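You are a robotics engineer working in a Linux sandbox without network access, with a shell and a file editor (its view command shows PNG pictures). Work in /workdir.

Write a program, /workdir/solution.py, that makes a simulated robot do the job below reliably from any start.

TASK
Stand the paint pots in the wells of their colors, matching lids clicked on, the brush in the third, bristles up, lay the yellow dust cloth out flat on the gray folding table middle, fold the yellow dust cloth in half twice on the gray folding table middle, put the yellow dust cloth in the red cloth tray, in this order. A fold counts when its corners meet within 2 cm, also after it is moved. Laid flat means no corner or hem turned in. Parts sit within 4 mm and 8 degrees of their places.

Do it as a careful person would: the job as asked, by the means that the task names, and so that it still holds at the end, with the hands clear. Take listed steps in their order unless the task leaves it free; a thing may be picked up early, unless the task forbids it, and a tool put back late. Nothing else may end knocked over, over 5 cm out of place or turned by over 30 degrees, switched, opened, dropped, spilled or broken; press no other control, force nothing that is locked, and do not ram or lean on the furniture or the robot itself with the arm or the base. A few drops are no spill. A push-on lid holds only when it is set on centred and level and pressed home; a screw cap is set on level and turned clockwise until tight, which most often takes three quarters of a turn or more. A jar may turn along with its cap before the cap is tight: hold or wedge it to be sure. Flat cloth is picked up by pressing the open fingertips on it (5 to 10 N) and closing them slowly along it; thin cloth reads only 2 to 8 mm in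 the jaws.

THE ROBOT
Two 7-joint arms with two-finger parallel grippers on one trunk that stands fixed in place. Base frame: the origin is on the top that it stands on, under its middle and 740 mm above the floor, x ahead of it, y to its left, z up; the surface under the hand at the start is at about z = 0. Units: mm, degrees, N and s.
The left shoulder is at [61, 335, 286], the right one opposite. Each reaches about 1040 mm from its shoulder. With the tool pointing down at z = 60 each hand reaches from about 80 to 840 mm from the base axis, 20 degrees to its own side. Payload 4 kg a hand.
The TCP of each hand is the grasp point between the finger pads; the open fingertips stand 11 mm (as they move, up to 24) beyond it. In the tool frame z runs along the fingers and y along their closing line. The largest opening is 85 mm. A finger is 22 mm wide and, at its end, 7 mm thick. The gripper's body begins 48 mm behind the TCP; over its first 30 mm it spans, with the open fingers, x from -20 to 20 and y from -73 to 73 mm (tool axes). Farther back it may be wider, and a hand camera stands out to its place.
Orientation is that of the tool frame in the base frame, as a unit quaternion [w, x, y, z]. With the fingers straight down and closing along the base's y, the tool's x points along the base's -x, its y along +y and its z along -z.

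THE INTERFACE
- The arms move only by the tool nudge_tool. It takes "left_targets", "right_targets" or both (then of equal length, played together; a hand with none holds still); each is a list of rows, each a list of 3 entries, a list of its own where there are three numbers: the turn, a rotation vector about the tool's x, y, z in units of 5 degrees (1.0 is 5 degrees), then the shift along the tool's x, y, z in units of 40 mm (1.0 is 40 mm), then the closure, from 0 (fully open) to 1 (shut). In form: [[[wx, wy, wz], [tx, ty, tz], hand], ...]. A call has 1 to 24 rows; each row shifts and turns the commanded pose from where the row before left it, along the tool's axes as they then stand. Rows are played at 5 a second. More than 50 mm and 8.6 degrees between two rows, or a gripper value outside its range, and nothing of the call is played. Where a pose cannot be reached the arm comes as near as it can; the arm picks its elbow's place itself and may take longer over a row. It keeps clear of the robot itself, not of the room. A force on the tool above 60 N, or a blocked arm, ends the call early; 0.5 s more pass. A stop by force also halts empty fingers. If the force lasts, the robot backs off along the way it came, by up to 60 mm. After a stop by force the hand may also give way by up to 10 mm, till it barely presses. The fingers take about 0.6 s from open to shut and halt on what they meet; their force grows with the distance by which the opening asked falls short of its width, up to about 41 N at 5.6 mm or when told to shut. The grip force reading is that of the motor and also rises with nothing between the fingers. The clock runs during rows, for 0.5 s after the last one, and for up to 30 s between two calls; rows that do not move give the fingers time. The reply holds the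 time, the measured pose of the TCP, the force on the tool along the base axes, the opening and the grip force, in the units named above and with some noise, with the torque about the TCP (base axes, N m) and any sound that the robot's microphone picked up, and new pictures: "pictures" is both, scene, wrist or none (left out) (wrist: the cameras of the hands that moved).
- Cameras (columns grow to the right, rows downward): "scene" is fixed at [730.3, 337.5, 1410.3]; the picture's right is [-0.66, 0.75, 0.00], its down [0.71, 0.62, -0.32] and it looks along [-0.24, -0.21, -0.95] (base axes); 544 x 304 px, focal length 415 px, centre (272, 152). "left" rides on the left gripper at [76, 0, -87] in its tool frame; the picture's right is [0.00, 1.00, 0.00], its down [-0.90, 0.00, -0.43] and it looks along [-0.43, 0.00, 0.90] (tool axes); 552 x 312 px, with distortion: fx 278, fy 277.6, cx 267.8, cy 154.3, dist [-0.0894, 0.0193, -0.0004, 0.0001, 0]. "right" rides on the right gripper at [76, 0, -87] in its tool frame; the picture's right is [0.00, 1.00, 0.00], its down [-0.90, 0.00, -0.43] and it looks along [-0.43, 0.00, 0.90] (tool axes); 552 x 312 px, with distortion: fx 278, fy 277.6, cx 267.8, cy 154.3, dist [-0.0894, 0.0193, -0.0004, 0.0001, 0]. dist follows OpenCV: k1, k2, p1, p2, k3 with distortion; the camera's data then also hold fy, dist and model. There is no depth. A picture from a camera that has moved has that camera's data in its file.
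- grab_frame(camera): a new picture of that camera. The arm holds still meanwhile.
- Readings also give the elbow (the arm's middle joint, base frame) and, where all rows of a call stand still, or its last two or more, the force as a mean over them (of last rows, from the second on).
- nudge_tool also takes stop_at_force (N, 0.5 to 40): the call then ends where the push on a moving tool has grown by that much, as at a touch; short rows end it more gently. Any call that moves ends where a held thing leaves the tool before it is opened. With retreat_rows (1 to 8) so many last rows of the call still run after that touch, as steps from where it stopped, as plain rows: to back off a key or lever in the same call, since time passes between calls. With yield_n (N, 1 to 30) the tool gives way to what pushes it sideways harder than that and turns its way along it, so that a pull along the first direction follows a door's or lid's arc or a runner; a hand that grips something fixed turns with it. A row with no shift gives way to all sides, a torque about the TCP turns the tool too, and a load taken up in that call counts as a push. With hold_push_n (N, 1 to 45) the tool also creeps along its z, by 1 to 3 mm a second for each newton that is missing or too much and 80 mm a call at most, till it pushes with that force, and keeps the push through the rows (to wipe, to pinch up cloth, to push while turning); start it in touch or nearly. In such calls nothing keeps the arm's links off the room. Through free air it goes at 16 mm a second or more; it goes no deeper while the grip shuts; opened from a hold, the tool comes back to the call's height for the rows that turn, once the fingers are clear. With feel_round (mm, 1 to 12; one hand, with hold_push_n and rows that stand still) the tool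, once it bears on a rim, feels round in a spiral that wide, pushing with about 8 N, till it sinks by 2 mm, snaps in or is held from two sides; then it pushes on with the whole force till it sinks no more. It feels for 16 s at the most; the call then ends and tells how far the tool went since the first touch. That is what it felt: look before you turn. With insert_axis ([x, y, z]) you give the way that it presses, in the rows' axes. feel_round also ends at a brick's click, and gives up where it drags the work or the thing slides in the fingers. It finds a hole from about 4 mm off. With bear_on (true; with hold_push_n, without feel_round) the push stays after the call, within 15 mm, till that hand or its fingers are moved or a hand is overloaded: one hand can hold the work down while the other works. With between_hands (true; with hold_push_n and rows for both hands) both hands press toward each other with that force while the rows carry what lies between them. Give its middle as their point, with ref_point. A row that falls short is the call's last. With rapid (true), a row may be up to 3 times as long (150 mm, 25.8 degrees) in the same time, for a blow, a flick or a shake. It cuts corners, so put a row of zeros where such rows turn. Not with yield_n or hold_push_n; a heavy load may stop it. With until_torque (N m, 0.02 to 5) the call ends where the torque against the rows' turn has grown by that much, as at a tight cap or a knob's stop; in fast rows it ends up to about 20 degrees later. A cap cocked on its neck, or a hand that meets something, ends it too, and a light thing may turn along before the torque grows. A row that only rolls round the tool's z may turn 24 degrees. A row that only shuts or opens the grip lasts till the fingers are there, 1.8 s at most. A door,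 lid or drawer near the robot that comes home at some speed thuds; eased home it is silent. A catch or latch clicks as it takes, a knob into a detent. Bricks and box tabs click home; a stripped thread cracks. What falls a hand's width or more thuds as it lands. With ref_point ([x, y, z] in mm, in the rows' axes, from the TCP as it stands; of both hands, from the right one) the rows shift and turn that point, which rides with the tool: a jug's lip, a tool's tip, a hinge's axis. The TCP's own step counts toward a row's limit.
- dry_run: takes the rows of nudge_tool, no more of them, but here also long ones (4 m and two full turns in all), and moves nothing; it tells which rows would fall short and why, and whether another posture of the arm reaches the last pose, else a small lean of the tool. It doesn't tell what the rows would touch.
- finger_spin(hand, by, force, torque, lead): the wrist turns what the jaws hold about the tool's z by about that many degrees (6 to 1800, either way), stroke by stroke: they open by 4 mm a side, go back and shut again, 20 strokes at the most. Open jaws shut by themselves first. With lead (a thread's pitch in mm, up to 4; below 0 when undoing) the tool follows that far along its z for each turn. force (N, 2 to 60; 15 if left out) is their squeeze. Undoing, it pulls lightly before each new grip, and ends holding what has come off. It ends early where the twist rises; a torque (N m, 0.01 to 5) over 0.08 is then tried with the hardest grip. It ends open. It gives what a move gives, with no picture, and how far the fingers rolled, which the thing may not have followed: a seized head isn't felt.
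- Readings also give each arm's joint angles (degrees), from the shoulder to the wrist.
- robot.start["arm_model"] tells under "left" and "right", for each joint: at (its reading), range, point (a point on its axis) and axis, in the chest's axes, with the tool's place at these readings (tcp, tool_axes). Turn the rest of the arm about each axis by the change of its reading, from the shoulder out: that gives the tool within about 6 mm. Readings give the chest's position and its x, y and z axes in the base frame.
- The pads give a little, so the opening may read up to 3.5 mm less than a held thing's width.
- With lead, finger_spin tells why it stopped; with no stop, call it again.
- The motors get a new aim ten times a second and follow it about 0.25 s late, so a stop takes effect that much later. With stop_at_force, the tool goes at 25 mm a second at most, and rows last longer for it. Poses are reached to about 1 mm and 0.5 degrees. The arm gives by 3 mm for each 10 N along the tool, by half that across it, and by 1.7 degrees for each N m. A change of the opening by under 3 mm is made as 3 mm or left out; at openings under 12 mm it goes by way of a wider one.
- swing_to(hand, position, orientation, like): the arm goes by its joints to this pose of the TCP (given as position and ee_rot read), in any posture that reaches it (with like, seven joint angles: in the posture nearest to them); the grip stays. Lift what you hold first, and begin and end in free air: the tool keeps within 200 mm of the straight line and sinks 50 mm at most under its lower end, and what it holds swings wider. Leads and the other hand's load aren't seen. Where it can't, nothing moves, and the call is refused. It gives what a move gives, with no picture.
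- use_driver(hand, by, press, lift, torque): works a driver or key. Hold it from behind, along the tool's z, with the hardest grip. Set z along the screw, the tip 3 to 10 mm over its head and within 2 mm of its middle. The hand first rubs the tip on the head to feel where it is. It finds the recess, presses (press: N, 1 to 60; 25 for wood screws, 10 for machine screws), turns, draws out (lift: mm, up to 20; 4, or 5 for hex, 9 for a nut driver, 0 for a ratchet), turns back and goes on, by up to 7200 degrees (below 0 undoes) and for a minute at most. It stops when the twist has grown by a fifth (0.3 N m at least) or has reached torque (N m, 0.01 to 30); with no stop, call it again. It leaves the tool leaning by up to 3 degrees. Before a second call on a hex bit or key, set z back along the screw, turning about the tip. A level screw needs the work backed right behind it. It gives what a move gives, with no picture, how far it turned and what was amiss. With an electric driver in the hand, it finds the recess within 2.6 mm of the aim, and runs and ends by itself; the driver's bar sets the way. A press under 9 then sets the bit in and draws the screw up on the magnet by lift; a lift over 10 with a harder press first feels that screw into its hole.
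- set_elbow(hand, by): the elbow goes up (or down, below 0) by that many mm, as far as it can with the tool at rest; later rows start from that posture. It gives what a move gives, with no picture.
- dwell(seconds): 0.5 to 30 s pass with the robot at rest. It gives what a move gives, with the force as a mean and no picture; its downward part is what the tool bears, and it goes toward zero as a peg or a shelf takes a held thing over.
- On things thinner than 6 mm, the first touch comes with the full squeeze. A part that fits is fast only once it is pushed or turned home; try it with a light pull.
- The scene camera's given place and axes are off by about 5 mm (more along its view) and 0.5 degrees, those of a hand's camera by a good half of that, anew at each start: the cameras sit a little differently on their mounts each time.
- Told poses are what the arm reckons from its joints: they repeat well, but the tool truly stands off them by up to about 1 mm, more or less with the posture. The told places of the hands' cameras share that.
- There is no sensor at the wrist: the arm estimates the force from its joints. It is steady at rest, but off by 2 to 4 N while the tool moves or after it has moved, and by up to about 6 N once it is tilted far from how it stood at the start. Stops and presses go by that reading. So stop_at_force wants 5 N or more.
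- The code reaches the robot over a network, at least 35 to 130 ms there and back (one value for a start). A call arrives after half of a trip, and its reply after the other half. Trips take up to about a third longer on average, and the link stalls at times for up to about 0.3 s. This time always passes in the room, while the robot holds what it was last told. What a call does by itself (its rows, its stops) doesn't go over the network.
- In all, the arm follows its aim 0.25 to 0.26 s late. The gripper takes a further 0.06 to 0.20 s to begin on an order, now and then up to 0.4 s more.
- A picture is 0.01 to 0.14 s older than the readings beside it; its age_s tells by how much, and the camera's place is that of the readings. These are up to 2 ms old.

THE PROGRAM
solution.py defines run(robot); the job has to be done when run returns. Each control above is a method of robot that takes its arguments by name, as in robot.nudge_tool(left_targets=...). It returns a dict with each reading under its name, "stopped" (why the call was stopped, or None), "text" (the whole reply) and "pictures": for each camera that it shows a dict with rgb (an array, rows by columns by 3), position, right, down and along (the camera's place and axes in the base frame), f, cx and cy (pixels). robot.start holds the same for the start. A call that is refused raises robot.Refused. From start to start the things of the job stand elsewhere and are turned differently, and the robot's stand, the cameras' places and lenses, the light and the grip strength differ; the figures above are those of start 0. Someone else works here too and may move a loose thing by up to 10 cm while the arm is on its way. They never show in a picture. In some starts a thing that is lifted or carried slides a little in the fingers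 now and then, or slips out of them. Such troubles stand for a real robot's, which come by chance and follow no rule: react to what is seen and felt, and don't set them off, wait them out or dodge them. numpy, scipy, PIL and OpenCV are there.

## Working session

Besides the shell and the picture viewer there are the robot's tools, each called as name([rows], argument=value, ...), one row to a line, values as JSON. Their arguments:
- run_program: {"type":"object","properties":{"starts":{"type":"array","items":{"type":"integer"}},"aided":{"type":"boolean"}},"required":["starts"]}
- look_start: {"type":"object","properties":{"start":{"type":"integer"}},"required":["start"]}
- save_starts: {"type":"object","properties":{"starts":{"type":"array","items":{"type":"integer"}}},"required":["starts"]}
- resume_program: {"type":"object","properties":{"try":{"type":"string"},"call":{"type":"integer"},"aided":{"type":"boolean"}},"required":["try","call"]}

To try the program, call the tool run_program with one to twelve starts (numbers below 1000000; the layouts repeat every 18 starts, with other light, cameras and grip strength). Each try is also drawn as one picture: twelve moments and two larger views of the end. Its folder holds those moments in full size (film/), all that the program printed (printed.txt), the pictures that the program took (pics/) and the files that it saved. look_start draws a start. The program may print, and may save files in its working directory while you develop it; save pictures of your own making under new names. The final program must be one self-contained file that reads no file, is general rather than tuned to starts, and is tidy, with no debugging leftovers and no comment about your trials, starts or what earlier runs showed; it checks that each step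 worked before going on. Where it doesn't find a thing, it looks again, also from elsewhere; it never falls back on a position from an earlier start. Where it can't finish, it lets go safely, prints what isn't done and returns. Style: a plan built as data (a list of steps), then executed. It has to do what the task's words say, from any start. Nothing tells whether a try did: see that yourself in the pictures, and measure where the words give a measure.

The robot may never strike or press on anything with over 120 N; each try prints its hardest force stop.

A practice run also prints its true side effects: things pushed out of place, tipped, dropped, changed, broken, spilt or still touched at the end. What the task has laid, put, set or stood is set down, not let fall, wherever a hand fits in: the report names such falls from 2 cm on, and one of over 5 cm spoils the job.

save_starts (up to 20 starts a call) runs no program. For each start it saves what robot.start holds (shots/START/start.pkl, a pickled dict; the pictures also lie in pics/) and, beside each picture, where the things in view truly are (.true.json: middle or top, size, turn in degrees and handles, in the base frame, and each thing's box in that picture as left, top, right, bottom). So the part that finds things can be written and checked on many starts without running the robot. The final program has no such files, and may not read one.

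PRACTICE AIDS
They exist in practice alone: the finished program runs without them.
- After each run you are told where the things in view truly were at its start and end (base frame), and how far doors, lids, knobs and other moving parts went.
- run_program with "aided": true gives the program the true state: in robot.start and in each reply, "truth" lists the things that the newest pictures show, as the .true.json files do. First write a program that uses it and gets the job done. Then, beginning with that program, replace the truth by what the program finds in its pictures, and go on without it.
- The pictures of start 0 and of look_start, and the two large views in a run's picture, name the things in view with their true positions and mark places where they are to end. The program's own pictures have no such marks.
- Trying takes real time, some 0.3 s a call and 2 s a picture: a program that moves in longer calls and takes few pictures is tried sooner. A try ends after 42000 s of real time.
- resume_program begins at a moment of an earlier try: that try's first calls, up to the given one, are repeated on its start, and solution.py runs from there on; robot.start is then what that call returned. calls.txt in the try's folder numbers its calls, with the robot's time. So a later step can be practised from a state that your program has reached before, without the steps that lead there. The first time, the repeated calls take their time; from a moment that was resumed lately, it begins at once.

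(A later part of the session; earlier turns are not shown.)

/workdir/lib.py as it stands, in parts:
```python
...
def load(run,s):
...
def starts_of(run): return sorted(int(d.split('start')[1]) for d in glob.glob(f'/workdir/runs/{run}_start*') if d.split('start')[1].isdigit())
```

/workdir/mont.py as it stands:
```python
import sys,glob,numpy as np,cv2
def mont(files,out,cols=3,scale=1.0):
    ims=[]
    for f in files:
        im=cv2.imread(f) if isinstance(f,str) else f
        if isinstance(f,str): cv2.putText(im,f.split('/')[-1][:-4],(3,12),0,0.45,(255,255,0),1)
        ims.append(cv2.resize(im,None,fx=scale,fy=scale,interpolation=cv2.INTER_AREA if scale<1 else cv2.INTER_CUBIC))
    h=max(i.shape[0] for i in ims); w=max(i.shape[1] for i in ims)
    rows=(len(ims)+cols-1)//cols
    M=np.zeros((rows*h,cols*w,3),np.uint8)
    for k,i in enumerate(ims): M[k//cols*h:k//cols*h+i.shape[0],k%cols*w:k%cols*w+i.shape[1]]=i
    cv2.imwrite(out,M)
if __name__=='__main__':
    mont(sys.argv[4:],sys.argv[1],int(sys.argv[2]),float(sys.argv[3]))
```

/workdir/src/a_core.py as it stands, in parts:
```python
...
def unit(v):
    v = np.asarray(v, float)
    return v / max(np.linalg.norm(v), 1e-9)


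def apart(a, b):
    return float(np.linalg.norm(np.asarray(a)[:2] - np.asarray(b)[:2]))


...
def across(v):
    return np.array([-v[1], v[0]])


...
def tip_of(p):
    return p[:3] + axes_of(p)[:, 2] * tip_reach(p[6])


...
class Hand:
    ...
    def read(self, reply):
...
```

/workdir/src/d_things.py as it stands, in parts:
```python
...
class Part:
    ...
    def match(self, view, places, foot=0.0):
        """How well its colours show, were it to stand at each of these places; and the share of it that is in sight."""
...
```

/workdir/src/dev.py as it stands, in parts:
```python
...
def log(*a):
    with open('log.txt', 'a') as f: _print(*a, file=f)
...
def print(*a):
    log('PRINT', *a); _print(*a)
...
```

```bash
cd /workdir; for d in runs/016_start*/; do echo "== $d"; grep -E "^RES (try|fold2|fold1|undone)" $d/log.txt | cut -c5-175; done 2>/dev/null | head -120; for r in 018 019; do echo "#### $r"; grep -H -E "RES.*(pinch2|fold2|grip2)|EV.*fold2" runs/${r}_start*/log.txt | sed -E 's/runs\/[0-9]+_start//; s/\/log.txt:(RES|EV)//' | cut -c1-170 | head -40; done
```

```text
== runs/016_start12/
fold1 skew -2 course 90 low (0, 1) low-top (ahead,left) [[-6.0, 19.0], [-70.0, -1.0]] z [ 1.  1.  9. 21.] top 48.0
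try 0 a shut [45.6, 45.9] top 54.0 moved(top,low) [0, 0, 2, 0] | lifted [0.0, 0.0] [-1, 2, 2, 2] t 14
undone 01:147 23:208 03:33 12:95 top 45.0
try 1 d shut [2.7, 0.0] top 47.0 moved(top,low) [2, -21, 1, -1] | lifted [2.4, 0.0] [2, -25, 1, -1] t 23
undone 01:153 23:202 03:33 12:104 top 42.0
try 2 g shut [1.9, 0.0] top 42.0 moved(top,low) [1, -16, -4, -1] | lifted [1.9, 0.0] [0, -9, -4, -2] t 27
undone 01:155 23:211 03:38 12:123 top 44.0
try 3 b shut [63.7, 64.8] top 44.0 moved(top,low) [0, -3, -1, -2] | lifted [5.7, 0.0] [4, -1, -1, 0] t 10
fold2 b [0.8, 0.0] spread 158 ahead [-78.  80.  27. -29.] left [ 39.  27. -52. -14.] z [ 1.  6.  1. 28.] top 61.0 flaws [-15.2 -36.  -27.9  29.1] 38.679404572729815
== runs/016_start120/
fold1 skew -2 course -90 low (3, 2) low-top (ahead,left) [[6.0, 2.0], [5.0, 5.0]] z [16.  3.  1. 14.] top 16.0
try 0 g shut [6.8, 3.3] top 25.0 moved(top,low) [24, -18, 10, -2] | lifted [2.9, 3.3] [34, -24, 14, -2] t 20
undone 01:253 23:276 03:27 12:6 top 18.0
try 1 b shut [14.3, 8.4] top 36.0 moved(top,low) [35, -34, 35, -36] | lifted [13.6, 4.4] [44, -30, 44, -35] t 20
undone 01:248 23:266 03:27 12:2 top 25.0
try 2 e shut [13.6, 3.5] top 52.0 moved(top,low) [52, -51, 50, -46] | lifted [12.8, 3.5] [44, -49, 47, -47] t 20
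undone 01:227 23:244 03:24 12:3 top 37.0
try 3 a shut [10.3, 3.3] top 41.0 moved(top,low) [20, -20, 20, -20] | lifted [4.0, 3.3] [34, -23, 35, -24] t 12
fold2 a [4.0, 3.3] spread 59 ahead [ 33. -22. -25.  13.] left [ 19.   5.   6. -30.] z [1. 3. 1. 1.] top 21.0 flaws [5.5 7.6 5.8 9.8] 3.8976797147076017
== runs/016_start138/
fold1 skew 0 course 90 low (0, 1) low-top (ahead,left) [[18.0, 59.0], [-66.0, 11.0]] z [ 1.  1. 17.  3.] top 46.0
try 0 h shut [17.6, 19.2] top 39.0 moved(top,low) [2, -8, 5, 5] | lifted [0.0, 0.0] [2, -7, 5, 5] t 26
undone 01:143 23:228 03:64 12:85 top 39.0
try 1 c shut [59.6, 60.0] top 41.0 moved(top,low) [-3, -11, 0, -1] | lifted [2.4, 0.0] [-1, -38, 0, 0] t 17
undone 01:144 23:236 03:72 12:106 top 40.0
try 2 f shut [49.2, 48.4] top 40.0 moved(top,low) [3, -1, 0, 1] | lifted [0.0, 0.0] [3, -1, 0, 1] t 11
undone 01:147 23:239 03:71 12:113 top 40.0
try 3 d shut [2.8, 0.0] top 42.0 moved(top,low) [6, -13, 0, 0] | lifted [2.8, 0.0] [7, -20, 0, 2] t 25
fold2 d [2.8, 0.0] spread 166 ahead [-72.  50.  46. -25.] left [-26.  86. -21. -40.] z [ 1. 19.  1.  1.] top 57.0 flaws [  3.4  21.   34.9 -45. ] 24.431519406553022
== runs/016_start156/
fold1 skew 2 course 90 low (0, 1) low-top (ahead,left) [[19.0, -4.0], [-67.0, -10.0]] z [ 1.  3. 16. 37.] top 46.0
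try 0 b shut [4.9, 0.0] top 57.0 moved(top,low) [19, -51, 42, -33] | lifted [4.9, 0.0] [17, -49, 43, -37] t 30
undone 01:113 23:188 03:28 12:80 top 54.0
try 1 e shut [2.4, 2.8] top 54.0 moved(top,low) [1, -10, -1, 12] | lifted [2.4, 2.8] [2, -3, -1, 11] t 28
undone 01:129 23:196 03:27 12:78 top 54.0
try 2 h shut [0.0, 0.0] top 50.0 moved(top,low) [-19, 5, -1, 1] | lifted [0.0, 0.0] [-21, 4, -1, 0] t 15
undone 01:130 23:223 03:35 12:80 top 51.0
try 3 b shut [66.8, 64.8] top 51.0 moved(top,low) [2, -10, 3, 0] | lifted [3.5, 0.0] [8, -34, 5, -11] t 13
fold2 b [3.5, 0.0] spread 103 ahead [ -9.  50.  11. -53.] left [-1.  9. -5. -3.] z [1. 1. 1. 3.] top 64.0 flaws [  1.   -8.3 -46.2  32.7] 20.277136864679637
== runs/016_start174/
== runs/016_start192/
fold1 skew 0 course -90 low (3, 2) low-top (ahead,left) [[5.0, -10.0], [10.0, -4.0]] z [16.  2.  1.  7.] top 18.0
try 0 d shut [4.0, 3.6] top 24.0 moved(top,low) [22, -34, 20, -24] | lifted [4.0, 3.6] [26, -43, 24, -31] t 23
undone 01:264 23:266 03:12 12:14 top 17.0
try 1 g shut [2.8, 3.2] top 25.0 moved(top,low) [20, -12, 7, -3] | lifted [2.8, 3.2] [23, -17, 9, -8] t 25
undone 01:268 23:268 03:10 12:7 top 16.0
try 2 b shut [4.4, 3.6] top 36.0 moved(top,low) [37, -39, 34, -33] | lifted [3.6, 3.2] [41, -52, 39, -38] t 13
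undone 01:259 23:256 03:11 12:7 top 18.0
try 3 a shut [6.0, 4.0] top 24.0 moved(top,low) [14, -13, 12, -13] | lifted [6.0, 4.0] [22, -19, 20, -20] t 15
fold2 a [6.0, 4.0] spread 17 ahead [ 4. -1. -4.  0.] left [ -3.   6.   6. -10.] z [1. 5. 2. 6.] top 18.0 flaws [19.6  9.8  7.  10.2] 17.855246324124742
== runs/016_start210/
fold1 skew 2 course 90 low (0, 1) low-top (ahead,left) [[21.0, 22.0], [-65.0, -6.0]] z [ 1.  1. 10. 29.] top 54.0
try 0 e shut [3.1, 0.0] top 59.0 moved(top,low) [25, -48, 37, 23] | lifted [3.1, 0.0] [29, -54, 36, 26] t 28
undone 01:147 23:186 03:41 12:82 top 50.0
try 1 h shut [18.0, 18.4] top 50.0 moved(top,low) [9, 0, 0, -1] | lifted [0.0, 3.1] [18, -1, 1, -1] t 22
undone 01:146 23:170 03:32 12:84 top 47.0
try 2 c shut [1.9, 3.6] top 49.0 moved(top,low) [-6, 4, 4, -7] | lifted [1.9, 3.1] [-3, 2, 4, -6] t 27
undone 01:150 23:184 03:40 12:118 top 43.0
try 3 d shut [2.4, 2.9] top 44.0 moved(top,low) [1, 1, 1, 0] | lifted [1.9, 2.9] [4, 1, 1, 1] t 29
fold2 d [1.9, 2.9] spread 171 ahead [ 41. -42.  29. -28.] left [-79.  71.  79. -71.] z [ 1.  8.  1. 21.] top 52.0 flaws [ 71.8  35.6   4.3 -18.1] 37.292729291359365
== runs/016_start28/
== runs/016_start46/
fold1 skew -2 course 90 low (0, 1) low-top (ahead,left) [[96.0, 110.0], [-200.0, 22.0]] z [ 1.  1.  6. 25.] top 44.0
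== runs/016_start48/
== runs/016_start64/
== runs/016_start84/
fold1 skew 0 course -90 low (3, 2) low-top (ahead,left) [[-92.0, 40.0], [63.0, 54.0]] z [1. 1. 1. 1.] top 45.0
try 0 e shut [46.3, 2.0] top 43.0 moved(top,low) [11, -4, -7, -22] | lifted [0.0, 2.0] [12, -4, -6, -26] t 35
undone 01:177 23:183 03:95 12:97 top 45.0
try 1 h shut [7.6, 10.4] top 45.0 moved(top,low) [0, 0, 0, 0] | lifted [0.0, 0.0] [0, 0, 0, 0] t 17
undone 01:177 23:182 03:95 12:96 top 44.0
try 2 c shut [60.1, 60.1] top 43.0 moved(top,low) [2, 1, 1, -2] | lifted [0.0, 0.0] [2, 1, 1, 0] t 15
undone 01:180 23:188 03:100 12:103 top 43.0
#### 018
#### 019
12 grip2 85 [4.9, 6.8] course 15.0 top layer [0, 1]
24 grip2 64 [3.5, 4.3] course -75.0 top layer [3, 2]
46 grip2 54 [6.7, 6.0] course -75.0 top layer [0, 1]
64 grip2 85 [6.4, 5.2] course 60.0 top layer [3, 1]
66 grip2 64 [3.2, 4.9] course 60.0 top layer [0, 1]
82 grip2 85 [6.9, 6.9] course 60.0 top layer [0, 1]
```

```bash
cd /workdir; cat src/x11.py | sed -n 30,83p; grep -n "def middle_hold" -A8 old/src_019/h_work.py; grep -n "def pinch(" -A10 old/src_019/g_cloth.py; grep -n "def second_hold" -A8 old/src_020/h_work.py; grep -n "def take_both" -A14 old/src_020/h_work.py; grep -E "^(RES|EV)" runs/019_start82/log.txt | cut -c1-200
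```

```text
        held = H.pinch(flight, 9); log('RES pinch', pair, held, 'course', flight.course); cams = [h.side for h in flight.keys]
        if held.min() < 1.5: H.put_back(flight); continue
        H.glide(flight); C, c = T_cloth(b, cams, 'over'); log('RES over', state(C, c)); H.set_down(flight); W.near = flight.shape.mean(0)
    flight = H.plan(W.first_hold(s.quad()))
    if not flight: return log('RES no plan for fold 1')
    log('RES grip1', H.pinch(flight, 8)); H.glide(flight); H.let_go(flight); W.near = flight.shape.mean(0)
    C, c, s = see(360, 'half'); half = ordered(s.quad(), flight.shape[[3, 0, 1, 2]]); u = heading(flight.course); frame = np.c_[u, across(u)]
    pairs = [sorted(p, key=lambda i: C[i, 2]) for p in ((0, 3), (1, 2))]
    log('RES fold1', state(C, c), 'course', flight.course, 'low-top (ahead,left)', [(p, ((C[p[0], :2] - C[p[1], :2]) @ frame).round().tolist()) for p in pairs])
    top = [p[1] for p in pairs]
    if iron:
        line = unit(half[2] - half[1]); out = unit(half[1] + half[2] - half[0] - half[3]); first = [half[1] + line * 14 - out * 7, half[1] + line * 146 - out * 7]
        found = H.pinches([Grip(xy + line * 55, bearing(out), 0.0, upright=8) for xy in first], 1)
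        if found:
            taken = found[0][1]; hands = list(taken); lows = {h: moved(low, -line * 55) for h, (g, low) in taken.items()}
            H.touch_down(lows, 14); base = [h.aim.copy() for h in hands]; path = Path(*hands)
            for k in range(1, 6):
                path.up(16).to(*[moved(p, line * 22 * k, 16) for p in base]).to(*[moved(p, line * 22 * k) for p in base]).wait(3)
            b.play_out(path.up(30).up(70))
            C, c, s = see(360, 'ironed'); half = ordered(s.quad(), half); log('RES ironed', state(C, c), 'flaws', *s.flaws(HALF))
    W.corners = half; W.SECOND = (((64, 76, 85), (54, 76, 85), (85, 64, 54))[V // 2 % 3], 10)
    flight = W.take_both_layers(); hands = list(flight.keys); cams = [h.side for h in hands]; u = heading(flight.course); frame = np.c_[u, across(u)]
    log('RES grip2', flight.hold.grips[0].opening, [h.opening for h in hands], 'course', flight.course, 'top layer', top)
    b.play_out(Path(*hands).through(flight.part(1, 2), 130).through(flight.part(2, 7), 190).wait(4))
    order = []
    def tell(tag, cams):
        C, c = T_cloth(b, cams, tag); tip = tip_of(hands[0].pose); R = np.c_[(C[:, :2] - tip[:2]) @ frame, C[:, 2]]
        if not order:
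            ahead = max(pairs, key=lambda p: R[p, 0].mean()); behind = min(pairs, key=lambda p: R[p, 0].mean()); order.extend([ahead[1], ahead[0], behind[0], behind[1]])
        R = R[order].round().astype(int)
        log('RES', tag, f'n{len(SHOTS) - 1}', 'tipz', round(tip[2]), 'OB IB IT OT ahead', R[:, 0], 'left', R[:, 1], 'z', R[:, 2], 'SPREAD', round(max(np.linalg.norm(p - q) for p in C for q in C)), 'top', c['top_z'], [h.opening for h in hands])
    tell('hang', cams); D = flight.hold.drop; K = {h: flight.keys[h] for h in hands}
    def key(ahead, z, share):
        return [tip_pose(tip_of(K[h][6])[:2] + u * ahead, z, K[h][6, 3], K[h][6, 4:6] * (1 - share) + K[h][-1, 4:6] * share) for h in hands]
    P = dict(now=[(0, D + 18, 0), (70, D - 22, 0), (D / 2 + 58, D / 2, .4), (D + 14, 32, .9), (D + 36, 18, 1)],
             early=[(0, D + 18, 1), (70, D - 22, 1), (D / 2 + 58, D / 2, 1), (D + 14, 32, 1), (D + 36, 18, 1)],
             comb=[(-20, D + 10, 0), (60, D - 8, .2), (105, D - 32, .5), (D + 20, 40, .9), (D + 46, 18, 1)],
             fast=[(0, D + 8, .5), (40, D - 14, .5), (76, D - 42, .7), (D + 10, 32, .9), (D + 36, 18, 1)],
             arc=[(0, D + 18, 0), (35, D - 12, 0), (D * .7, D * .6, .4), (D - 4, 32, .9), (D + 4, 18, 1)])
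    names = ['now'] + [['early', 'comb', 'fast', 'arc'][(V + k) % 4] for k in range(3)]
    for n, name in enumerate(names):
        keys = np.array([key(*row) for row in P[name]]).transpose(1, 0, 2)
        b.play_out(Path(*hands).through(keys[:, :1], 120).wait(3))
        if name == 'now':
            b.play_out(Path(*hands).through(keys[:, 1:2], 150)); tell('touch', cams); b.play_out(Path(*hands).through(keys[:, 2:], 90))
        elif name == 'fast': b.play_out(Path(*hands).through(keys[:, 1:4], 235).through(keys[:, 4:], 120))
        else: b.play_out(Path(*hands).through(keys[:, 1:3], 150).through(keys[:, 3:], 90))
        tell('land ' + name, cams[:1])
        if n < len(names) - 1:
            b.play_out(Path(*hands).through(np.array([key(D * .6, D * .7, .5), key(0, D + 35, 0)]).transpose(1, 0, 2), 150).wait(3)); tell('rehang', cams[:1])
    H.let_go(flight); tell('released', cams[:1]); W.near = flight.shape.mean(0); C, c, s = see(260, 'quarter'); log('RES quarter', state(C, c), *s.flaws(QUARTER))
def run(robot):
    try: experiment(spied(robot))
    except Exception: log('RES CRASH', traceback.format_exc()); _print('CRASH')
126:    def middle_hold(a, b, length, opening, **how):
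127-        """The hold by the two ends of a line across the middle of a cloth of this length."""
128-        line = unit(b - a)
129-        grips = [Grip(xy, bearing(line) + 90, opening, upright=7) for xy in (a + line * 14, b - line * 14)]
130-        return Hold(grips, apart(a, b) - 30, (length - opening) / 2, opening / 2 - 4, apart(a, b), lean=-38, **how)
131-
132-    def first_hold(self, corners):
133-        """The hold by the middles of the long sides."""
134-        def second_fold(flight):
245:    def pinch(self, flight, force):
246-        """Pinches the cloth up and lifts it a little; gives the thickness in each of the hold's grips."""
247-        hands, opening = list(flight.keys), flight.hold.grips[0].opening
248-        self.touch_down({hand: keys[0] for hand, keys in flight.keys.items()}, force)
249-        self.slide_jaws(hands, [*np.linspace(opening, 14, round(opening / 16))[1:], 0.0], force)
250-        self.body.play_out(Path(*hands).up(28, speed=60))
251-        return np.array([hand.opening for hand in hands])
252-
253-    def put_back(self, flight):
254-        """Undoes a pinch: the fingers draw the cloth flat again as they open."""
255-        hands, opening = list(flight.keys), flight.hold.grips[0].opening
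124:        def second_holds(flight):
125-            half = flight.shape[[3, 0, 1, 2]]
126-            return [self.second_hold(spun(half - half.mean(0), turn) + half.mean(0) - (abs(turn) * 1.5, 0)) for turn in (0, -5, 5)]
127-
128-        corners = np.roll(corners, -int(apart(corners[1], corners[2]) > apart(corners[0], corners[1])), 0)
129-        opening, inset = ((40, 14), (46, 17), (36, 14))[self.misses % 3]
130-        return self.middle_hold(corners[:2].mean(0), corners[2:].mean(0), CLOTH[0], opening, inset,
131-                                lean=(-15, -34, -38), bias=self.BIAS[0], then=second_holds)
132-
133:    def second_hold(self, half, opening=FULL_OPEN, inset=14):
134-        """The hold by the middles of the open side and of the crease."""
135-        def turn_to_edge(flight):
136-            corners = self.landed_quarter(flight)
137-            return (wrap(120 - bearing(corners[3] - corners[1])) / 110) ** 2
138-
139-        return self.middle_hold(half[[0, 3]].mean(0), half[1:3].mean(0), CLOTH[1], opening, inset,
140-                                lean=self.SECOND_LEAN, bias=self.BIAS[1], after=turn_to_edge)
141-
171:    def take_both_layers(self):
172-        """Pinches the cloth that is folded once; the jaws' readings tell whether they hold both layers."""
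173-        for opening, inset in ((85, 14), (85, 19), (54, 15), (76, 17)):
174-            flight = self.handler.plan(self.second_hold(self.corners, opening, inset))
175-            if flight:
176-                held = self.handler.pinch(flight, 10)
177-                if held.min() > 4.4 and held.max() < 9.5:
178-                    return flight
179-                self.handler.put_back(flight)
180-                self.check_half(self.corners)
181-        raise Trouble("both layers of the cloth could not be taken")
182-
183-    def fold_again(self):
184-        flight = self.take_both_layers()
185-        self.handler.glide(flight)
RES variant 11 depth 30 30 4 iron 1
RES pinch (2, 3) [2.7 2.7] course -45.0
RES over n9 open 0.87 top 47 z [1, 1, 13, 15] 03:287 12:280 01:269 23:277
RES laid 85 n11 open 1.0 top 7 z [1, 1, 1, 1] 03:337 12:332 01:269 23:272 flaws [ 3.3  4.5 -0.3 -0.8] 6.589523231338919
RES grip1 [2.7 2.4]
RES fold1 n12 open 0.51 top 15 z [2, 2, 1, 1] 03:4 12:4 01:270 23:277 course -15.0 low-top (ahead,left) [([3, 0], [2.0, 3.0]), ([2, 1], [2.0, -4.0])]
RES ironed n14 open 0.52 top 8 z [2, 3, 1, 1] 03:5 12:3 01:269 23:276 flaws [3.5 1.6 7.5 0.9] 4.004703120350084
RES grip2 85 [6.9, 6.9] course 60.0 top layer [0, 1]
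RES hang n16 tipz 110 OB IB IT OT ahead [ 12   8  -2 -11] left [15 13 13  8] z [9 3 3 7] SPREAD 24 top 143.0 [6.9, 6.9]
RES touch n18 tipz 70 OB IB IT OT ahead [-50 -63 -68 -70] left [15 12 14 10] z [1 1 2 3] SPREAD 21 top 102.0 [6.9, 6.9]
RES land now n19 tipz 18 OB IB IT OT ahead [ -91 -102 -103 -101] left [17 14 15 10] z [2 1 3 5] SPREAD 12 top 45.0 [6.3, 6.3]
RES rehang n20 tipz 127 OB IB IT OT ahead [  8   6  -2 -12] left [15 14 13  7] z [24 19 18 24] SPREAD 21 top 159.0 [6.0, 6.0]
RES land arc n21 tipz 18 OB IB IT OT ahead [ -83  -96 -101 -103] left [15 12 13  6] z [1 1 2 5] SPREAD 21 top 45.0 [6.0, 6.0]
RES rehang n22 tipz 127 OB IB IT OT ahead [  3   0  -9 -14] left [15 13 12  8] z [24 18 18 24] SPREAD 18 top 160.0 [6.0, 6.0]
RES land early n23 tipz 18 OB IB IT OT ahead [ -94 -103 -106 -103] left [17 15 13  9] z [2 2 2 7] SPREAD 12 top 45.0 [5.7, 5.7]
RES rehang n24 tipz 127 OB IB IT OT ahead [ 7  4 -2 -6] left [15 13 11  8] z [24 17 17 24] SPREAD 14 top 160.0 [5.7, 5.7]
RES land comb n25 tipz 18 OB IB IT OT ahead [ -93 -103 -106 -103] left [17 15 14 10] z [2 1 2 8] SPREAD 14 top 45.0 [5.7, 5.7]
RES released n26 tipz 86 OB IB IT OT ahead [-132 -142 -145 -141] left [16 14 13  9] z [2 1 2 8] SPREAD 14 top 17.0 [36.3, 36.3]
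RES quarter n28 open 0.27 top 17 z [2, 8, 2, 1] 03:10 12:8 01:14 23:3 [ 4.1  6.9  4.6 10.6] 5.068898082452445
```

```bash
cd /workdir; cat lib.py | head -40; cat t_p2.py; sed -n 1,30p t_zoom.py
```

```text
import glob,pickle,numpy as np,cv2
from mont import mont
exec(''.join(open(f).read() for f in sorted(glob.glob('/workdir/src/[a-z]_*.py'))))
np.set_printoptions(precision=2,suppress=True,linewidth=200)
STARTS=(12,28,48,46,84,64,120,138,156,174,192,210)
def shots(run,s): return pickle.load(open(f'/workdir/runs/{run}_start{s}/shots.pkl','rb'))
def gray_of(S):
    sh=S[0]; v=View(sh['pic'],85,np.zeros(6),np.ones(3)); g,_,ok=v.plan(0,(500,340),140,5); return np.median(sample(v.rgb,v.pixels(np.dstack([g,0*g[...,0]])))[ok],0)
def view_of(sh,gray,mount=np.zeros(6)): return View(sh['pic'],sh['opening'][sh['camera']],mount,gray)
def canvas(v,k=2,gain=110): return cv2.resize(np.clip(v.light[...,::-1]*gain,0,255).astype('u1'),None,fx=k,fy=k,interpolation=cv2.INTER_CUBIC)
def dots(im,px,col=(255,0,0),k=2,r=1):
    for p in np.reshape(px,(-1,2)): cv2.circle(im,tuple(np.round(((p+.5)*k-.5)*16).astype(int).tolist()),r*16,col,-1,cv2.LINE_AA,4)
def all_parts(): return [Pot('green paint pot','green'),Pot('cream paint pot','cream'),Lid('green pot lid','green'),Lid('cream pot lid','cream'),Brush('stubby touch-up brush','handle')]
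def layout(n):
    import json; T={}
    for f in glob.glob(f'/workdir/shots/{n%18}/**/*.true.json',recursive=True):
        d=json.load(open(f)); d=d if isinstance(d,list) else d.get('things',d)
        for t in d: T[t['name']]=t
    return T
def sheet_img(sh,label='',half=230,res=1.15,C=None,extra=None):
    c=sh.centre; g=np.arange(-half,half,res); X,Y=np.meshgrid(c[0]-g,c[1]-g,indexing='ij'); v=sh.view
    im=np.clip(sample(v.light,v.pixels(np.dstack([X,Y,0*X+2])))[...,::-1]*140,0,255).astype('u1').copy()
    to=lambda p:(int(round((c[1]-p[1]+half)/res)),int(round((c[0]-p[0]+half)/res)))
    for p in sh.outline[::5]: cv2.circle(im,to(p),0,(0,0,255),-1)
    for k,p in enumerate(C if C is not None else []): cv2.circle(im,to(p),2,(255,0,0),-1); cv2.putText(im,str(k),to(np.array(p[:2])+(-12,0)),0,.4,(255,255,255))
    cv2.putText(im,label,(3,12),0,.45,(255,255,0),1)
    return im,to
def load(run,s):
    out=[]
    with open(f'/workdir/runs/{run}_start{s}/shots.pk','rb') as f:
        while True:
            try: out.append(pickle.load(f))
            except EOFError: break
    for sh in out:
        if sh['gray'] is None and len(out)>1: sh['gray']=out[1]['gray']
    return out
def seen(sh): return View(sh['pic'],sh['opening'][sh['camera']],sh['mount'],sh['gray'])
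def starts_of(run): return sorted(int(d.split('start')[1]) for d in glob.glob(f'/workdir/runs/{run}_start*') if d.split('start')[1].isdigit())
import sys,re
from lib import *
run=sys.argv[1]
for a in sys.argv[2:]:
    s,ns=a.split(':'); S=load(run,s); n0,*rest=map(int,ns.split(','))
    C0=np.array(S[n0]['truth']['yellow dust cloth']['own_corners'])
    u=unit((C0[1]+C0[2]-C0[0]-C0[3])[:2]); c=C0[:,:2].mean(0)
    cen=np.array(S[n0]['truth']['yellow dust cloth']['centre'][:2]); v=across(u)*np.sign(across(u)@(cen-c))
    F=np.c_[u,v]
    print('==',s,'top corners', [i for i in range(4) if C0[i,2]>1.6])
    for n in [n0]+rest:
        t=S[n]['truth']['yellow dust cloth']; C=np.array(t['own_corners'])
        P=S[n]['poses']
        print(n,' '.join(f'{i}:({p[0]:.0f},{p[1]:.0f},{z:.0f})' for i,(p,z) in enumerate(zip((C[:,:2]-c)@F,C[:,2]))),'top',t['top_z'], *[f"{k[0]} tip {((tip_of(p)[:2]-c)@F).round()} z{tip_of(p)[2]:.0f} lean {(p[4:6]@F).round()} o{p[6]:.1f}" for k,p in P.items() if p[2]<100])
"""t_zoom.py RUN cols scale x0,y0,x1,y1 start:n,n"""
import sys
from lib import *
run,cols,k=sys.argv[1],int(sys.argv[2]),float(sys.argv[3]); x0,y0,x1,y1=map(int,sys.argv[4].split(',')); ims=[]
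for a in sys.argv[5:]:
    s,ns=a.split(':'); S=load(run,s)
    for n in ns.split(','):
        for sh in ([S[int(n)]] if n.isdigit() else [x for x in S if x['tag'].startswith(n.replace('_',' '))]):
            im=sh['pic']['rgb'][y0:y1,x0:x1,::-1].astype(float); im=np.clip(im*235/np.percentile(im,99.5),0,255).astype('u1')
            im=cv2.resize(np.ascontiguousarray(im),None,fx=k,fy=k,interpolation=cv2.INTER_CUBIC)
            cv2.putText(im,f"{s}:{sh['n']} {sh['camera'][0]} {sh['tag'][:18]} {sh['opening'].get(sh['camera'],'')}",(3,12),0,.45,(0,0,255),1); ims.append(im)
mont(ims,'v/a.png',cols)
```

```bash
cd /workdir; cat > t_p3.py <<'E'
import sys,re
from lib import *
for run in sys.argv[1:]:
  for s in starts_of(run):
    L=open(f'runs/{run}_start{s}/log.txt').read().split('\n')
    try: S=load(run,s)
    except Exception: continue
    prev=''
    for l in L:
        if not l.startswith('EV'): continue
        m=re.match(r'EV \d+ (gather|pinch) \[(.*?)\] (\w\w) (.*?) (cost|span).*\| n(\d+)',l)
        if m and (m[1]=='gather' or 'o85' in l or 'o76' in l or 'o54' in l):
            n=int(m[6]); k=max(i for i in range(n) if S[i]['tag'].startswith(('see','g<','check','look')) or 'see' in S[i]['tag'])
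            t=S[k]['truth']['yellow dust cloth']; C=np.array(t['own_corners'])
            top=[0,1] if C[0,2]+C[1,2]>C[2,2]+C[3,2] else [3,2]; low=[3-i for i in top]
            P=S[n]['poses']; h={'l':'left','r':'right'}; a,b=(tip_of(P[h[c]])[:2] for c in m[3])
            v=unit(a-b); u=unit(C[1,:2]-C[0,:2]); v=across(u)*np.sign(across(u)@v); F=np.c_[u,v]
            T,B=(a-C[top,:2].mean(0))@F,(a-C[low,:2].mean(0))@F
            C1=np.array(S[n]['truth']['yellow dust cloth']['own_corners']); mv=((C1-C)[:,:2]@u)
            print(run,s,n,m[2],m[3],m[4][:22],'top',top,'w',round(apart(*C[top])),round(apart(*C[low])),'tip-top',T.round(),'tip-low',B.round(),'lean',(P[h[m[3][0]]][4:6]@F).round(),'mv',mv[top].round(),mv[low].round())
E
python3 t_p3.py 020 022 | sed 's/\. / /g; s/\.\]/]/g; s/  */ /g'
```

```text
020 36 85 3.6 4.3 rl o85 top [0, 1] w 274 279 tip-top [ 1 -16] tip-low [ -2 -11] lean [ 0 -4] mv [ 44 -37] [ 39 -18]
020 39 50 4.5 7.2 lr o85 top [0, 1] w 276 275 tip-top [ -0 -14] tip-low [ -5 -11] lean [ 0 -0] mv [ 45 -42] [ 39 -36]
020 43 50 4.3 3.6 rl o85 top [0, 1] w 271 277 tip-top [ -0 -16] tip-low [ 0 -12] lean [ 0 -4] mv [ 43 -40] [ 42 -39]
020 44 57 3.6 4.4 lr o85 top [0, 1] w 276 278 tip-top [ 1 -13] tip-low [ -1 -12] lean [0 0] mv [ 46 -39] [ 42 -19]
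020 50 88 4.8 4 lr o85 top [0, 1] w 277 278 tip-top [ 3 -14] tip-low [ -4 -12] lean [ 0 -0] mv [ 43 -36] [ 39 -35]
020 53 62 4.1 3.6 rl o85 top [0, 1] w 274 279 tip-top [ 1 -14] tip-low [ -3 -15] lean [ 0 -4] mv [ 43 -40] [ 40 -16]
020 59 63 4.8 3.2 lr o85 top [0, 1] w 275 277 tip-top [ -0 -14] tip-low [ -1 -11] lean [-0 0] mv [ 41 -42] [ 41 -42]
022 19 47 4 3.6 rl ((76, 0),) top [0, 1] w 272 276 tip-top [ 2 -13] tip-low [ -1 -13] lean [ 0 -4] mv [ 43 -37] [ 42 -29]
022 20 52 12.1 4.3 lr ((46, 22), (68, 0)) top [0, 1] w 271 277 tip-top [ 4 -11] tip-low [ 2 -10] lean [-0 0] mv [ 37 -17] [ 30 -21]
022 35 48 3.4 3.4 lr ((76, 0),) top [0, 1] w 272 277 tip-top [ 2 -12] tip-low [ -1 -10] lean [ 0 -0] mv [ 41 -40] [ 41 -32]
022 38 53 2.2 1.9 lr ((46, 0), (46, 0)) top [0, 1] w 273 277 tip-top [ 4 -11] tip-low [ -3 -10] lean [ 0 -0] mv [ 40 -20] [10 -2]
022 45 55 3.4 3.4 lr ((46, 0), (46, 0)) top [0, 1] w 271 279 tip-top [ 1 -13] tip-low [ -0 -12] lean [-0 0] mv [ 37 -39] [ 27 -28]
022 46 50 5.5 3.6 lr ((46, 22), (68, 0)) top [0, 1] w 270 278 tip-top [ 1 -12] tip-low [ 2 -11] lean [-0 -0] mv [ 43 -41] [ 44 -42]
022 48 52 14.4 4.8 lr ((46, 0), (46, 0)) top [0, 1] w 273 277 tip-top [ 1 -11] tip-low [ 0 -11] lean [-0 -0] mv [ 35 -24] [ 36 -25]
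022 48 73 14.4 4 lr ((46, 0), (46, 0)) top [0, 1] w 274 273 tip-top [ -2 -12] tip-low [ -1 -10] lean [ 0 -0] mv [ 34 -17] [ 34 -19]
022 50 58 4.8 2.9 rl ((46, 0), (46, 0)) top [0, 1] w 272 274 tip-top [ 2 -17] tip-low [ -3 -11] lean [ 0 -4] mv [ 42 -39] [ 21 -27]
022 53 56 13.3 4.4 rl ((46, 22), (68, 0)) top [0, 1] w 273 276 tip-top [ 1 -13] tip-low [ 0 -14] lean [ 0 -4] mv [ 35 -19] [ 23 -20]
022 64 51 5.6 4.4 lr ((46, 22), (68, 0)) top [0, 1] w 270 278 tip-top [ 1 -12] tip-low [ 2 -12] lean [ 0 -0] mv [ 42 -39] [ 44 -42]
```

```bash
cd /workdir; sed -n 1,183p src/c_sight.py | head -120; sed -n '/^class Scene/,/^class PartHandler/p' src/e_parts.py src/d_things.py | head -130
```

```text
# ---------------------------------------------------------------- pictures
# A colour is three logarithms, taken against the table's own gray: brightness, red over green, blue over green.

PALETTE = {name: (np.array(mean), np.array(spread)) for name, (mean, spread) in {
    "table": ((-0.05, 0.0, 0.0), (0.4, 0.04, 0.04)),
    "white": ((0.2, 0.02, -0.02), (0.4, 0.06, 0.06)),
    "green": ((-0.35, -0.26, -0.22), (0.5, 0.09, 0.1)),
    "cream": ((0.25, 0.08, -0.15), (0.4, 0.05, 0.06)),
    "wood": ((-0.68, 0.31, -0.21), (0.35, 0.1, 0.09)),
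    "handle": ((-0.15, 0.26, -0.48), (0.4, 0.09, 0.15)),
    "bristles": ((-0.85, 0.18, -0.18), (0.4, 0.07, 0.08)),
    "red": ((-0.6, 0.98, -0.25), (0.6, 0.28, 0.2)),
    "yellow": ((-0.4, 0.24, -1.3), (1.0, 0.12, 0.38))}.items()}


def likeness(colours, name):
    mean, spread = PALETTE[name]
    return np.exp(-0.25 * ((((colours - mean) / spread) ** 2).sum(-1)) ** 1.5 / 2)


def sample(image, pixels):
    """The picture's values at these columns and rows."""
    count = pixels.size // 2
    table = np.resize(np.float32(pixels), (count // 256 + 1, 256, 2))
    values = cv2.remap(image, table, None, cv2.INTER_LINEAR, borderMode=cv2.BORDER_CONSTANT)
    return values.reshape((-1,) + image.shape[2:])[:count].reshape(pixels.shape[:-1] + image.shape[2:])


class View:
    """A picture of a hand's camera. The mount is how the camera is truly turned (degrees) and shifted."""

    def __init__(self, picture, opening, mount, gray):
        self.told_place = np.array(picture["position"], float)
        self.told_axes = Rotation.from_matrix(np.array([picture[axis] for axis in ("right", "down", "along")]).T).as_matrix()
        self.focal = np.array([picture["f"], picture.get("fy", picture["f"])])
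        self.centre = np.array([picture["cx"], picture["cy"]])
        self.dist = np.array(picture.get("dist", np.zeros(5)), float)
        self.rgb = cv2.GaussianBlur(picture["rgb"].astype(np.float32), (0, 0), 0.7)
        self.mount(mount)
        self.balance(gray)
        self.clear = self.past_fingers(opening)

    def mount(self, mount):
        self.axes = self.told_axes @ Rotation.from_rotvec(mount[:3], degrees=True).as_matrix()
        self.place = self.told_place + self.told_axes @ mount[3:]

    def balance(self, gray):
        self.light = self.rgb / np.float32(gray)
        logs = np.log(self.light + 0.02)
        self.colours = np.dstack([logs[..., 1], logs[..., 0] - logs[..., 1], logs[..., 2] - logs[..., 1]])

    def past_fingers(self, opening):
        """1 where neither the picture's border nor the camera's own hand is in the way."""
        clear = np.zeros(self.rgb.shape[:2], np.uint8)
        clear[2:-2, 2:-2] = 1
        tip, half = tip_reach(opening), opening / 2
        c, s = heading(CAMERA_TILT)
        boxes = (((14, half - 2.5, half + 11, tip + 3), (14, half - 2.5, half + 11, tip - 40)),
                 ((15, half + 4, half + 17, tip - 9), (17, half + 2, half + 22, tip - 42)),
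                 ((19, half + 1, half + 23, tip - 42), (23, 0, half / 2 + 50, -70)))
        for side, box in itertools.product((-1, 1), boxes):
            points = np.array([(sign * x, side * y, z) for x, *ys, z in box for y in ys for sign in (-1, 1)])
            local = (points - CAMERA_PLACE) @ np.array([[0, 1, 0], [-c, 0, -s], [-s, 0, c]]).T
            cv2.fillConvexPoly(clear, cv2.convexHull(self.lens(local, 3.0).round().astype(np.int32)), 0)
        return clear.astype(np.float32)

    def lens(self, local, widest=1.7):
        k1, k2, p1, p2, k3 = self.dist
        flat = local[..., :2] / np.maximum(local[..., 2:], 1.0)
        x, y = flat[..., 0], flat[..., 1]
        r2 = np.minimum(x * x + y * y, widest)
        gain = 1 + r2 * (k1 + r2 * (k2 + r2 * k3))
        bent = np.stack([x * gain + 2 * p1 * x * y + p2 * (r2 + 2 * x * x),
                         y * gain + 2 * p2 * x * y + p1 * (r2 + 2 * y * y)], -1)
        return np.clip(bent * self.focal + self.centre, -3000, 3000)

    def pixels(self, points):
        return self.lens((points - self.place) @ self.axes)

    def at(self, points):
        """The colours at these places, and whether they are in sight."""
        pixels = self.pixels(points)
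        return sample(self.colours, pixels), sample(self.clear, pixels) > 0.99

    def plan(self, z, centre, reach, step):
        """The picture laid onto a level plane: the grid's places, their colours, and whether they are in sight."""
        line = np.arange(-reach, reach + step / 2, step)
        grid = np.stack(np.meshgrid(centre[0] + line, centre[1] + line, [z], indexing="ij"), -1)[:, :, 0]
        return grid[..., :2], *self.at(grid)

    def edges(self, points, inward, names, reach):
        """Looks for edges across an outline. Gives each point's pixel, the way across, and the edge strengths along it.

        An edge counts as far as the colour that is named lies on its inward side."""
        pixels = self.pixels(points)
        normals = self.pixels(points + inward[:, 0]) - pixels
        tangents = self.pixels(points + inward[:, 1]) - pixels
        tangents /= np.maximum(np.linalg.norm(tangents, axis=1, keepdims=True), 1e-9)
        square = tangents[:, ::-1] * [-1, 1]
        normals = square * np.sign((square * normals).sum(1, keepdims=True))
        line = pixels[:, None] + normals[:, None] * np.arange(-reach - 1, reach + 3.1, 0.5)[:, None]
        light = sum(sample(self.light, line + tangents[:, None] * aside) for aside in (-1.5, 0, 1.5)) / 3
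        step = light[:, 4:-4] - light[:, :-8]
        shade = step.mean(-1, keepdims=True)
        strength = np.sqrt(shade[..., 0] ** 2 + 4 * ((step - shade) ** 2).sum(-1))
        inside, clear = sample(self.colours, line[:, 7:-1]), sample(self.clear, line)
        for name in set(names) - {None}:
            named = np.array([other == name for other in names])
            strength[named] *= ndimage.maximum_filter1d(likeness(inside[named], name), 7, axis=1) ** 0.5
            if name == "white":
                strength[named] *= shade[named, :, 0] > 0
        return pixels, normals, strength * (clear[:, :-8] * clear[:, 8:] > 0.99)


class Outline:
    """Points on a thing's edges, each with a step inward and a step along the edge, and the colour inside."""

    def __init__(self):
class Scene:
    """What the left hand's camera has shown of the table and the things on it."""

    def __init__(self, body):
        self.body, self.hand = body, body.left
        self.mount, self.gray = np.zeros(6), None
        self.holder, self.tray = Holder(), Tray()
        self.parts = {part.name: part for part in (
            Pot("cream pot", "cream"), Pot("green pot", "green"), Lid("cream lid", "cream"), Lid("green lid", "green"),
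            Brush("brush", "handle"))}
        self.seated, self.heap, self.middle = [], [], None
        body.things = self.blocks

    def blocks(self, without=()):
        things = [thing for thing in (self.holder, self.tray, *self.parts.values()) if thing not in without]
        return [piece for thing in things if thing.xy is not None for piece in thing.blocks] + self.heap

    def shoot(self):
        picture = self.body.robot.grab_frame(camera="left")["pictures"]["left"]
        view = View(picture, self.hand.opening, self.mount, np.ones(3) if self.gray is None else self.gray)
        if self.gray is None:
            colours = view.plan(0, view.place, 150, 5)[1].reshape(-1, 3)
            shade, red, blue = np.median(colours, 0)
            self.gray = np.exp(shade + np.array([red, 0, blue]))
            view.balance(self.gray)
        return view

    def look(self, xy, height, yaw=None, tilt=CAMERA_TILT, ahead=0.0):
        """A picture from above with this place so far ahead of its middle, taken in an easy pose near the one asked for."""
        hand = self.hand
        yaw = hand.outward(xy) / 2 if yaw is None else yaw
        options = np.array(list(itertools.product((0, -25, 25, -50, 50, -80, 80), (0, -8, 8, -16, 16, -24), (0, -40))))
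        poses = np.array([view_pose(xy[:2] - heading(yaw + turn) * ahead, height + lower, yaw + turn, tilt + more)
                          for turn, more, lower in options])
        costs = self.body.rate({hand: poses[:, None]}) + ((options / [50, 12, 40]) ** 2).sum(1)
        self.body.travel({hand: poses[np.argmin(costs)]})
        self.body.play(Path(hand).wait(1))
        return self.shoot()

    def follow_holder(self, view):
        seen = self.holder.find(view)
        for part in self.seated if seen else ():
            part.xy = self.holder.well(part.colour)
        return seen

    def assign(self, parts, views, near, reach, foot=0.0):
        """Seeks these parts round a place, no two of them on one spot; gives those that were found."""
        grid = np.mgrid[-reach:reach:4.0, -reach:reach:4.0].reshape(2, -1).T + near[:2]
        taken = [piece for thing in (self.holder, *self.parts.values()) if thing not in parts and thing.xy is not None
                 and not (foot and thing is self.holder) for piece in thing.blocks]
        grid = grid[plan_gap(grid, np.array(taken)).min(1) > 6] if taken else grid
        options = [[(score, xy) for score, xy in sightings(part, views, grid, foot) if score > part.LEAST_MATCH]
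                   + [(0.0, None)] for part in parts]

        def worth(choice):
            places = [xy for _, xy in choice if xy is not None]
            return sum(score for score, _ in choice) - any(apart(a, b) < 32 for a, b in itertools.combinations(places, 2))

        found = []
        for part, (_, xy) in zip(parts, max(itertools.product(*options), key=worth)):
            if xy is not None:
                part.xy, part.foot = xy, foot
                found.append(part)
        return found

    def mark_heap(self, views):
        """Notes where the crumpled cloth lies, to keep clear of it."""
        cells = np.zeros((0, 2))
        for view in views:
            grid, colours, seen = view.plan(10, (320, 80), 360, 6)
            cells = np.vstack([cells, grid[opened((likeness(colours, "yellow") > 0.4) & seen, 1)]])
        spots, counts = np.unique(np.round(cells / 45) * 45, axis=0, return_counts=True)
        self.heap = [block(xy, xy, 20, 35) for xy in spots[counts > 30]]

    def survey(self):
        """Finds the table's edges and all that stands on it, and learns how the camera sits."""
        body, parts = self.body, list(self.parts.values())
        body.travel({self.hand: view_pose(*SURVEY[0]), body.right: body.rest_pose(body.right)})
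        views, calibrated = [], False
        for count, spot in enumerate(SURVEY + FURTHER, 1):
            views.append(self.look(*spot))
            for box in (self.holder, self.tray):
                if box.xy is None or apart(box.xy, views[-1].place) < 200:
                    box.find(views[-1], views[-1].place, 400)
            if count < len(SURVEY) or self.holder.xy is None:
                continue
            if not calibrated:
                calibrated = self.calibrate()
                for view in views:
                    view.mount(self.mount)
            edges = table_edge(views, 0, (100, 480)), table_edge(views, 1, (280, 680))
            if len(self.assign(parts, views, np.array([520, 200]), 420)) == len(parts) and None not in edges \
                    and self.tray.xy is not None:
                break
        if self.holder.xy is None or None in edges:
            raise Trouble("the pot holder or the table's edges were not found")
        self.middle = np.array(edges) - HALF_TABLE
        body.table = table_top(edges[1])
        self.mark_heap(views)

    def calibrate(self):
        """Learns how the camera sits from pictures of the holder from four sides."""
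        views = []
        for yaw, height, tilt in ((-100, 250, 20), (-10, 240, 25), (80, 250, 20), (10, 250, 5)):
            views.append(self.look(self.holder.xy, height, yaw, tilt))
            self.holder.find(views[-1])
        mount, miss = self.holder.calibrate(views)
        if miss < 1.5:
            self.mount = mount
            views[-1].mount(mount)
            self.holder.find(views[-1])
        return miss < 1.5

    def seek(self, part):
        """Looks for a loose part: where it was last known, and then all over the table."""
        views, was = [], part.xy
        for spot in (((was, 330),) if was is not None else ()) + SURVEY + FURTHER:
            views.append(self.look(*spot))
            if apart(views[-1].place, self.holder.xy) < 160:
                self.follow_holder(views[-1])
            loose = [other for other in self.parts.values() if other not in self.seated
                     and (other is part or other.xy is not None and apart(other.xy, views[-1].place) < 200)]
            for foot in (0.0, self.holder.TOP):
                near, reach = (self.holder.xy, 100) if foot else (views[-1].place, 400)
                if part in self.assign([part] if foot else loose, views[-1:], near, reach, foot):
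                    return
        raise Trouble(f"the {part.name} was not found")


# ---------------------------------------------------------------- handling pots, lids and the brush
```

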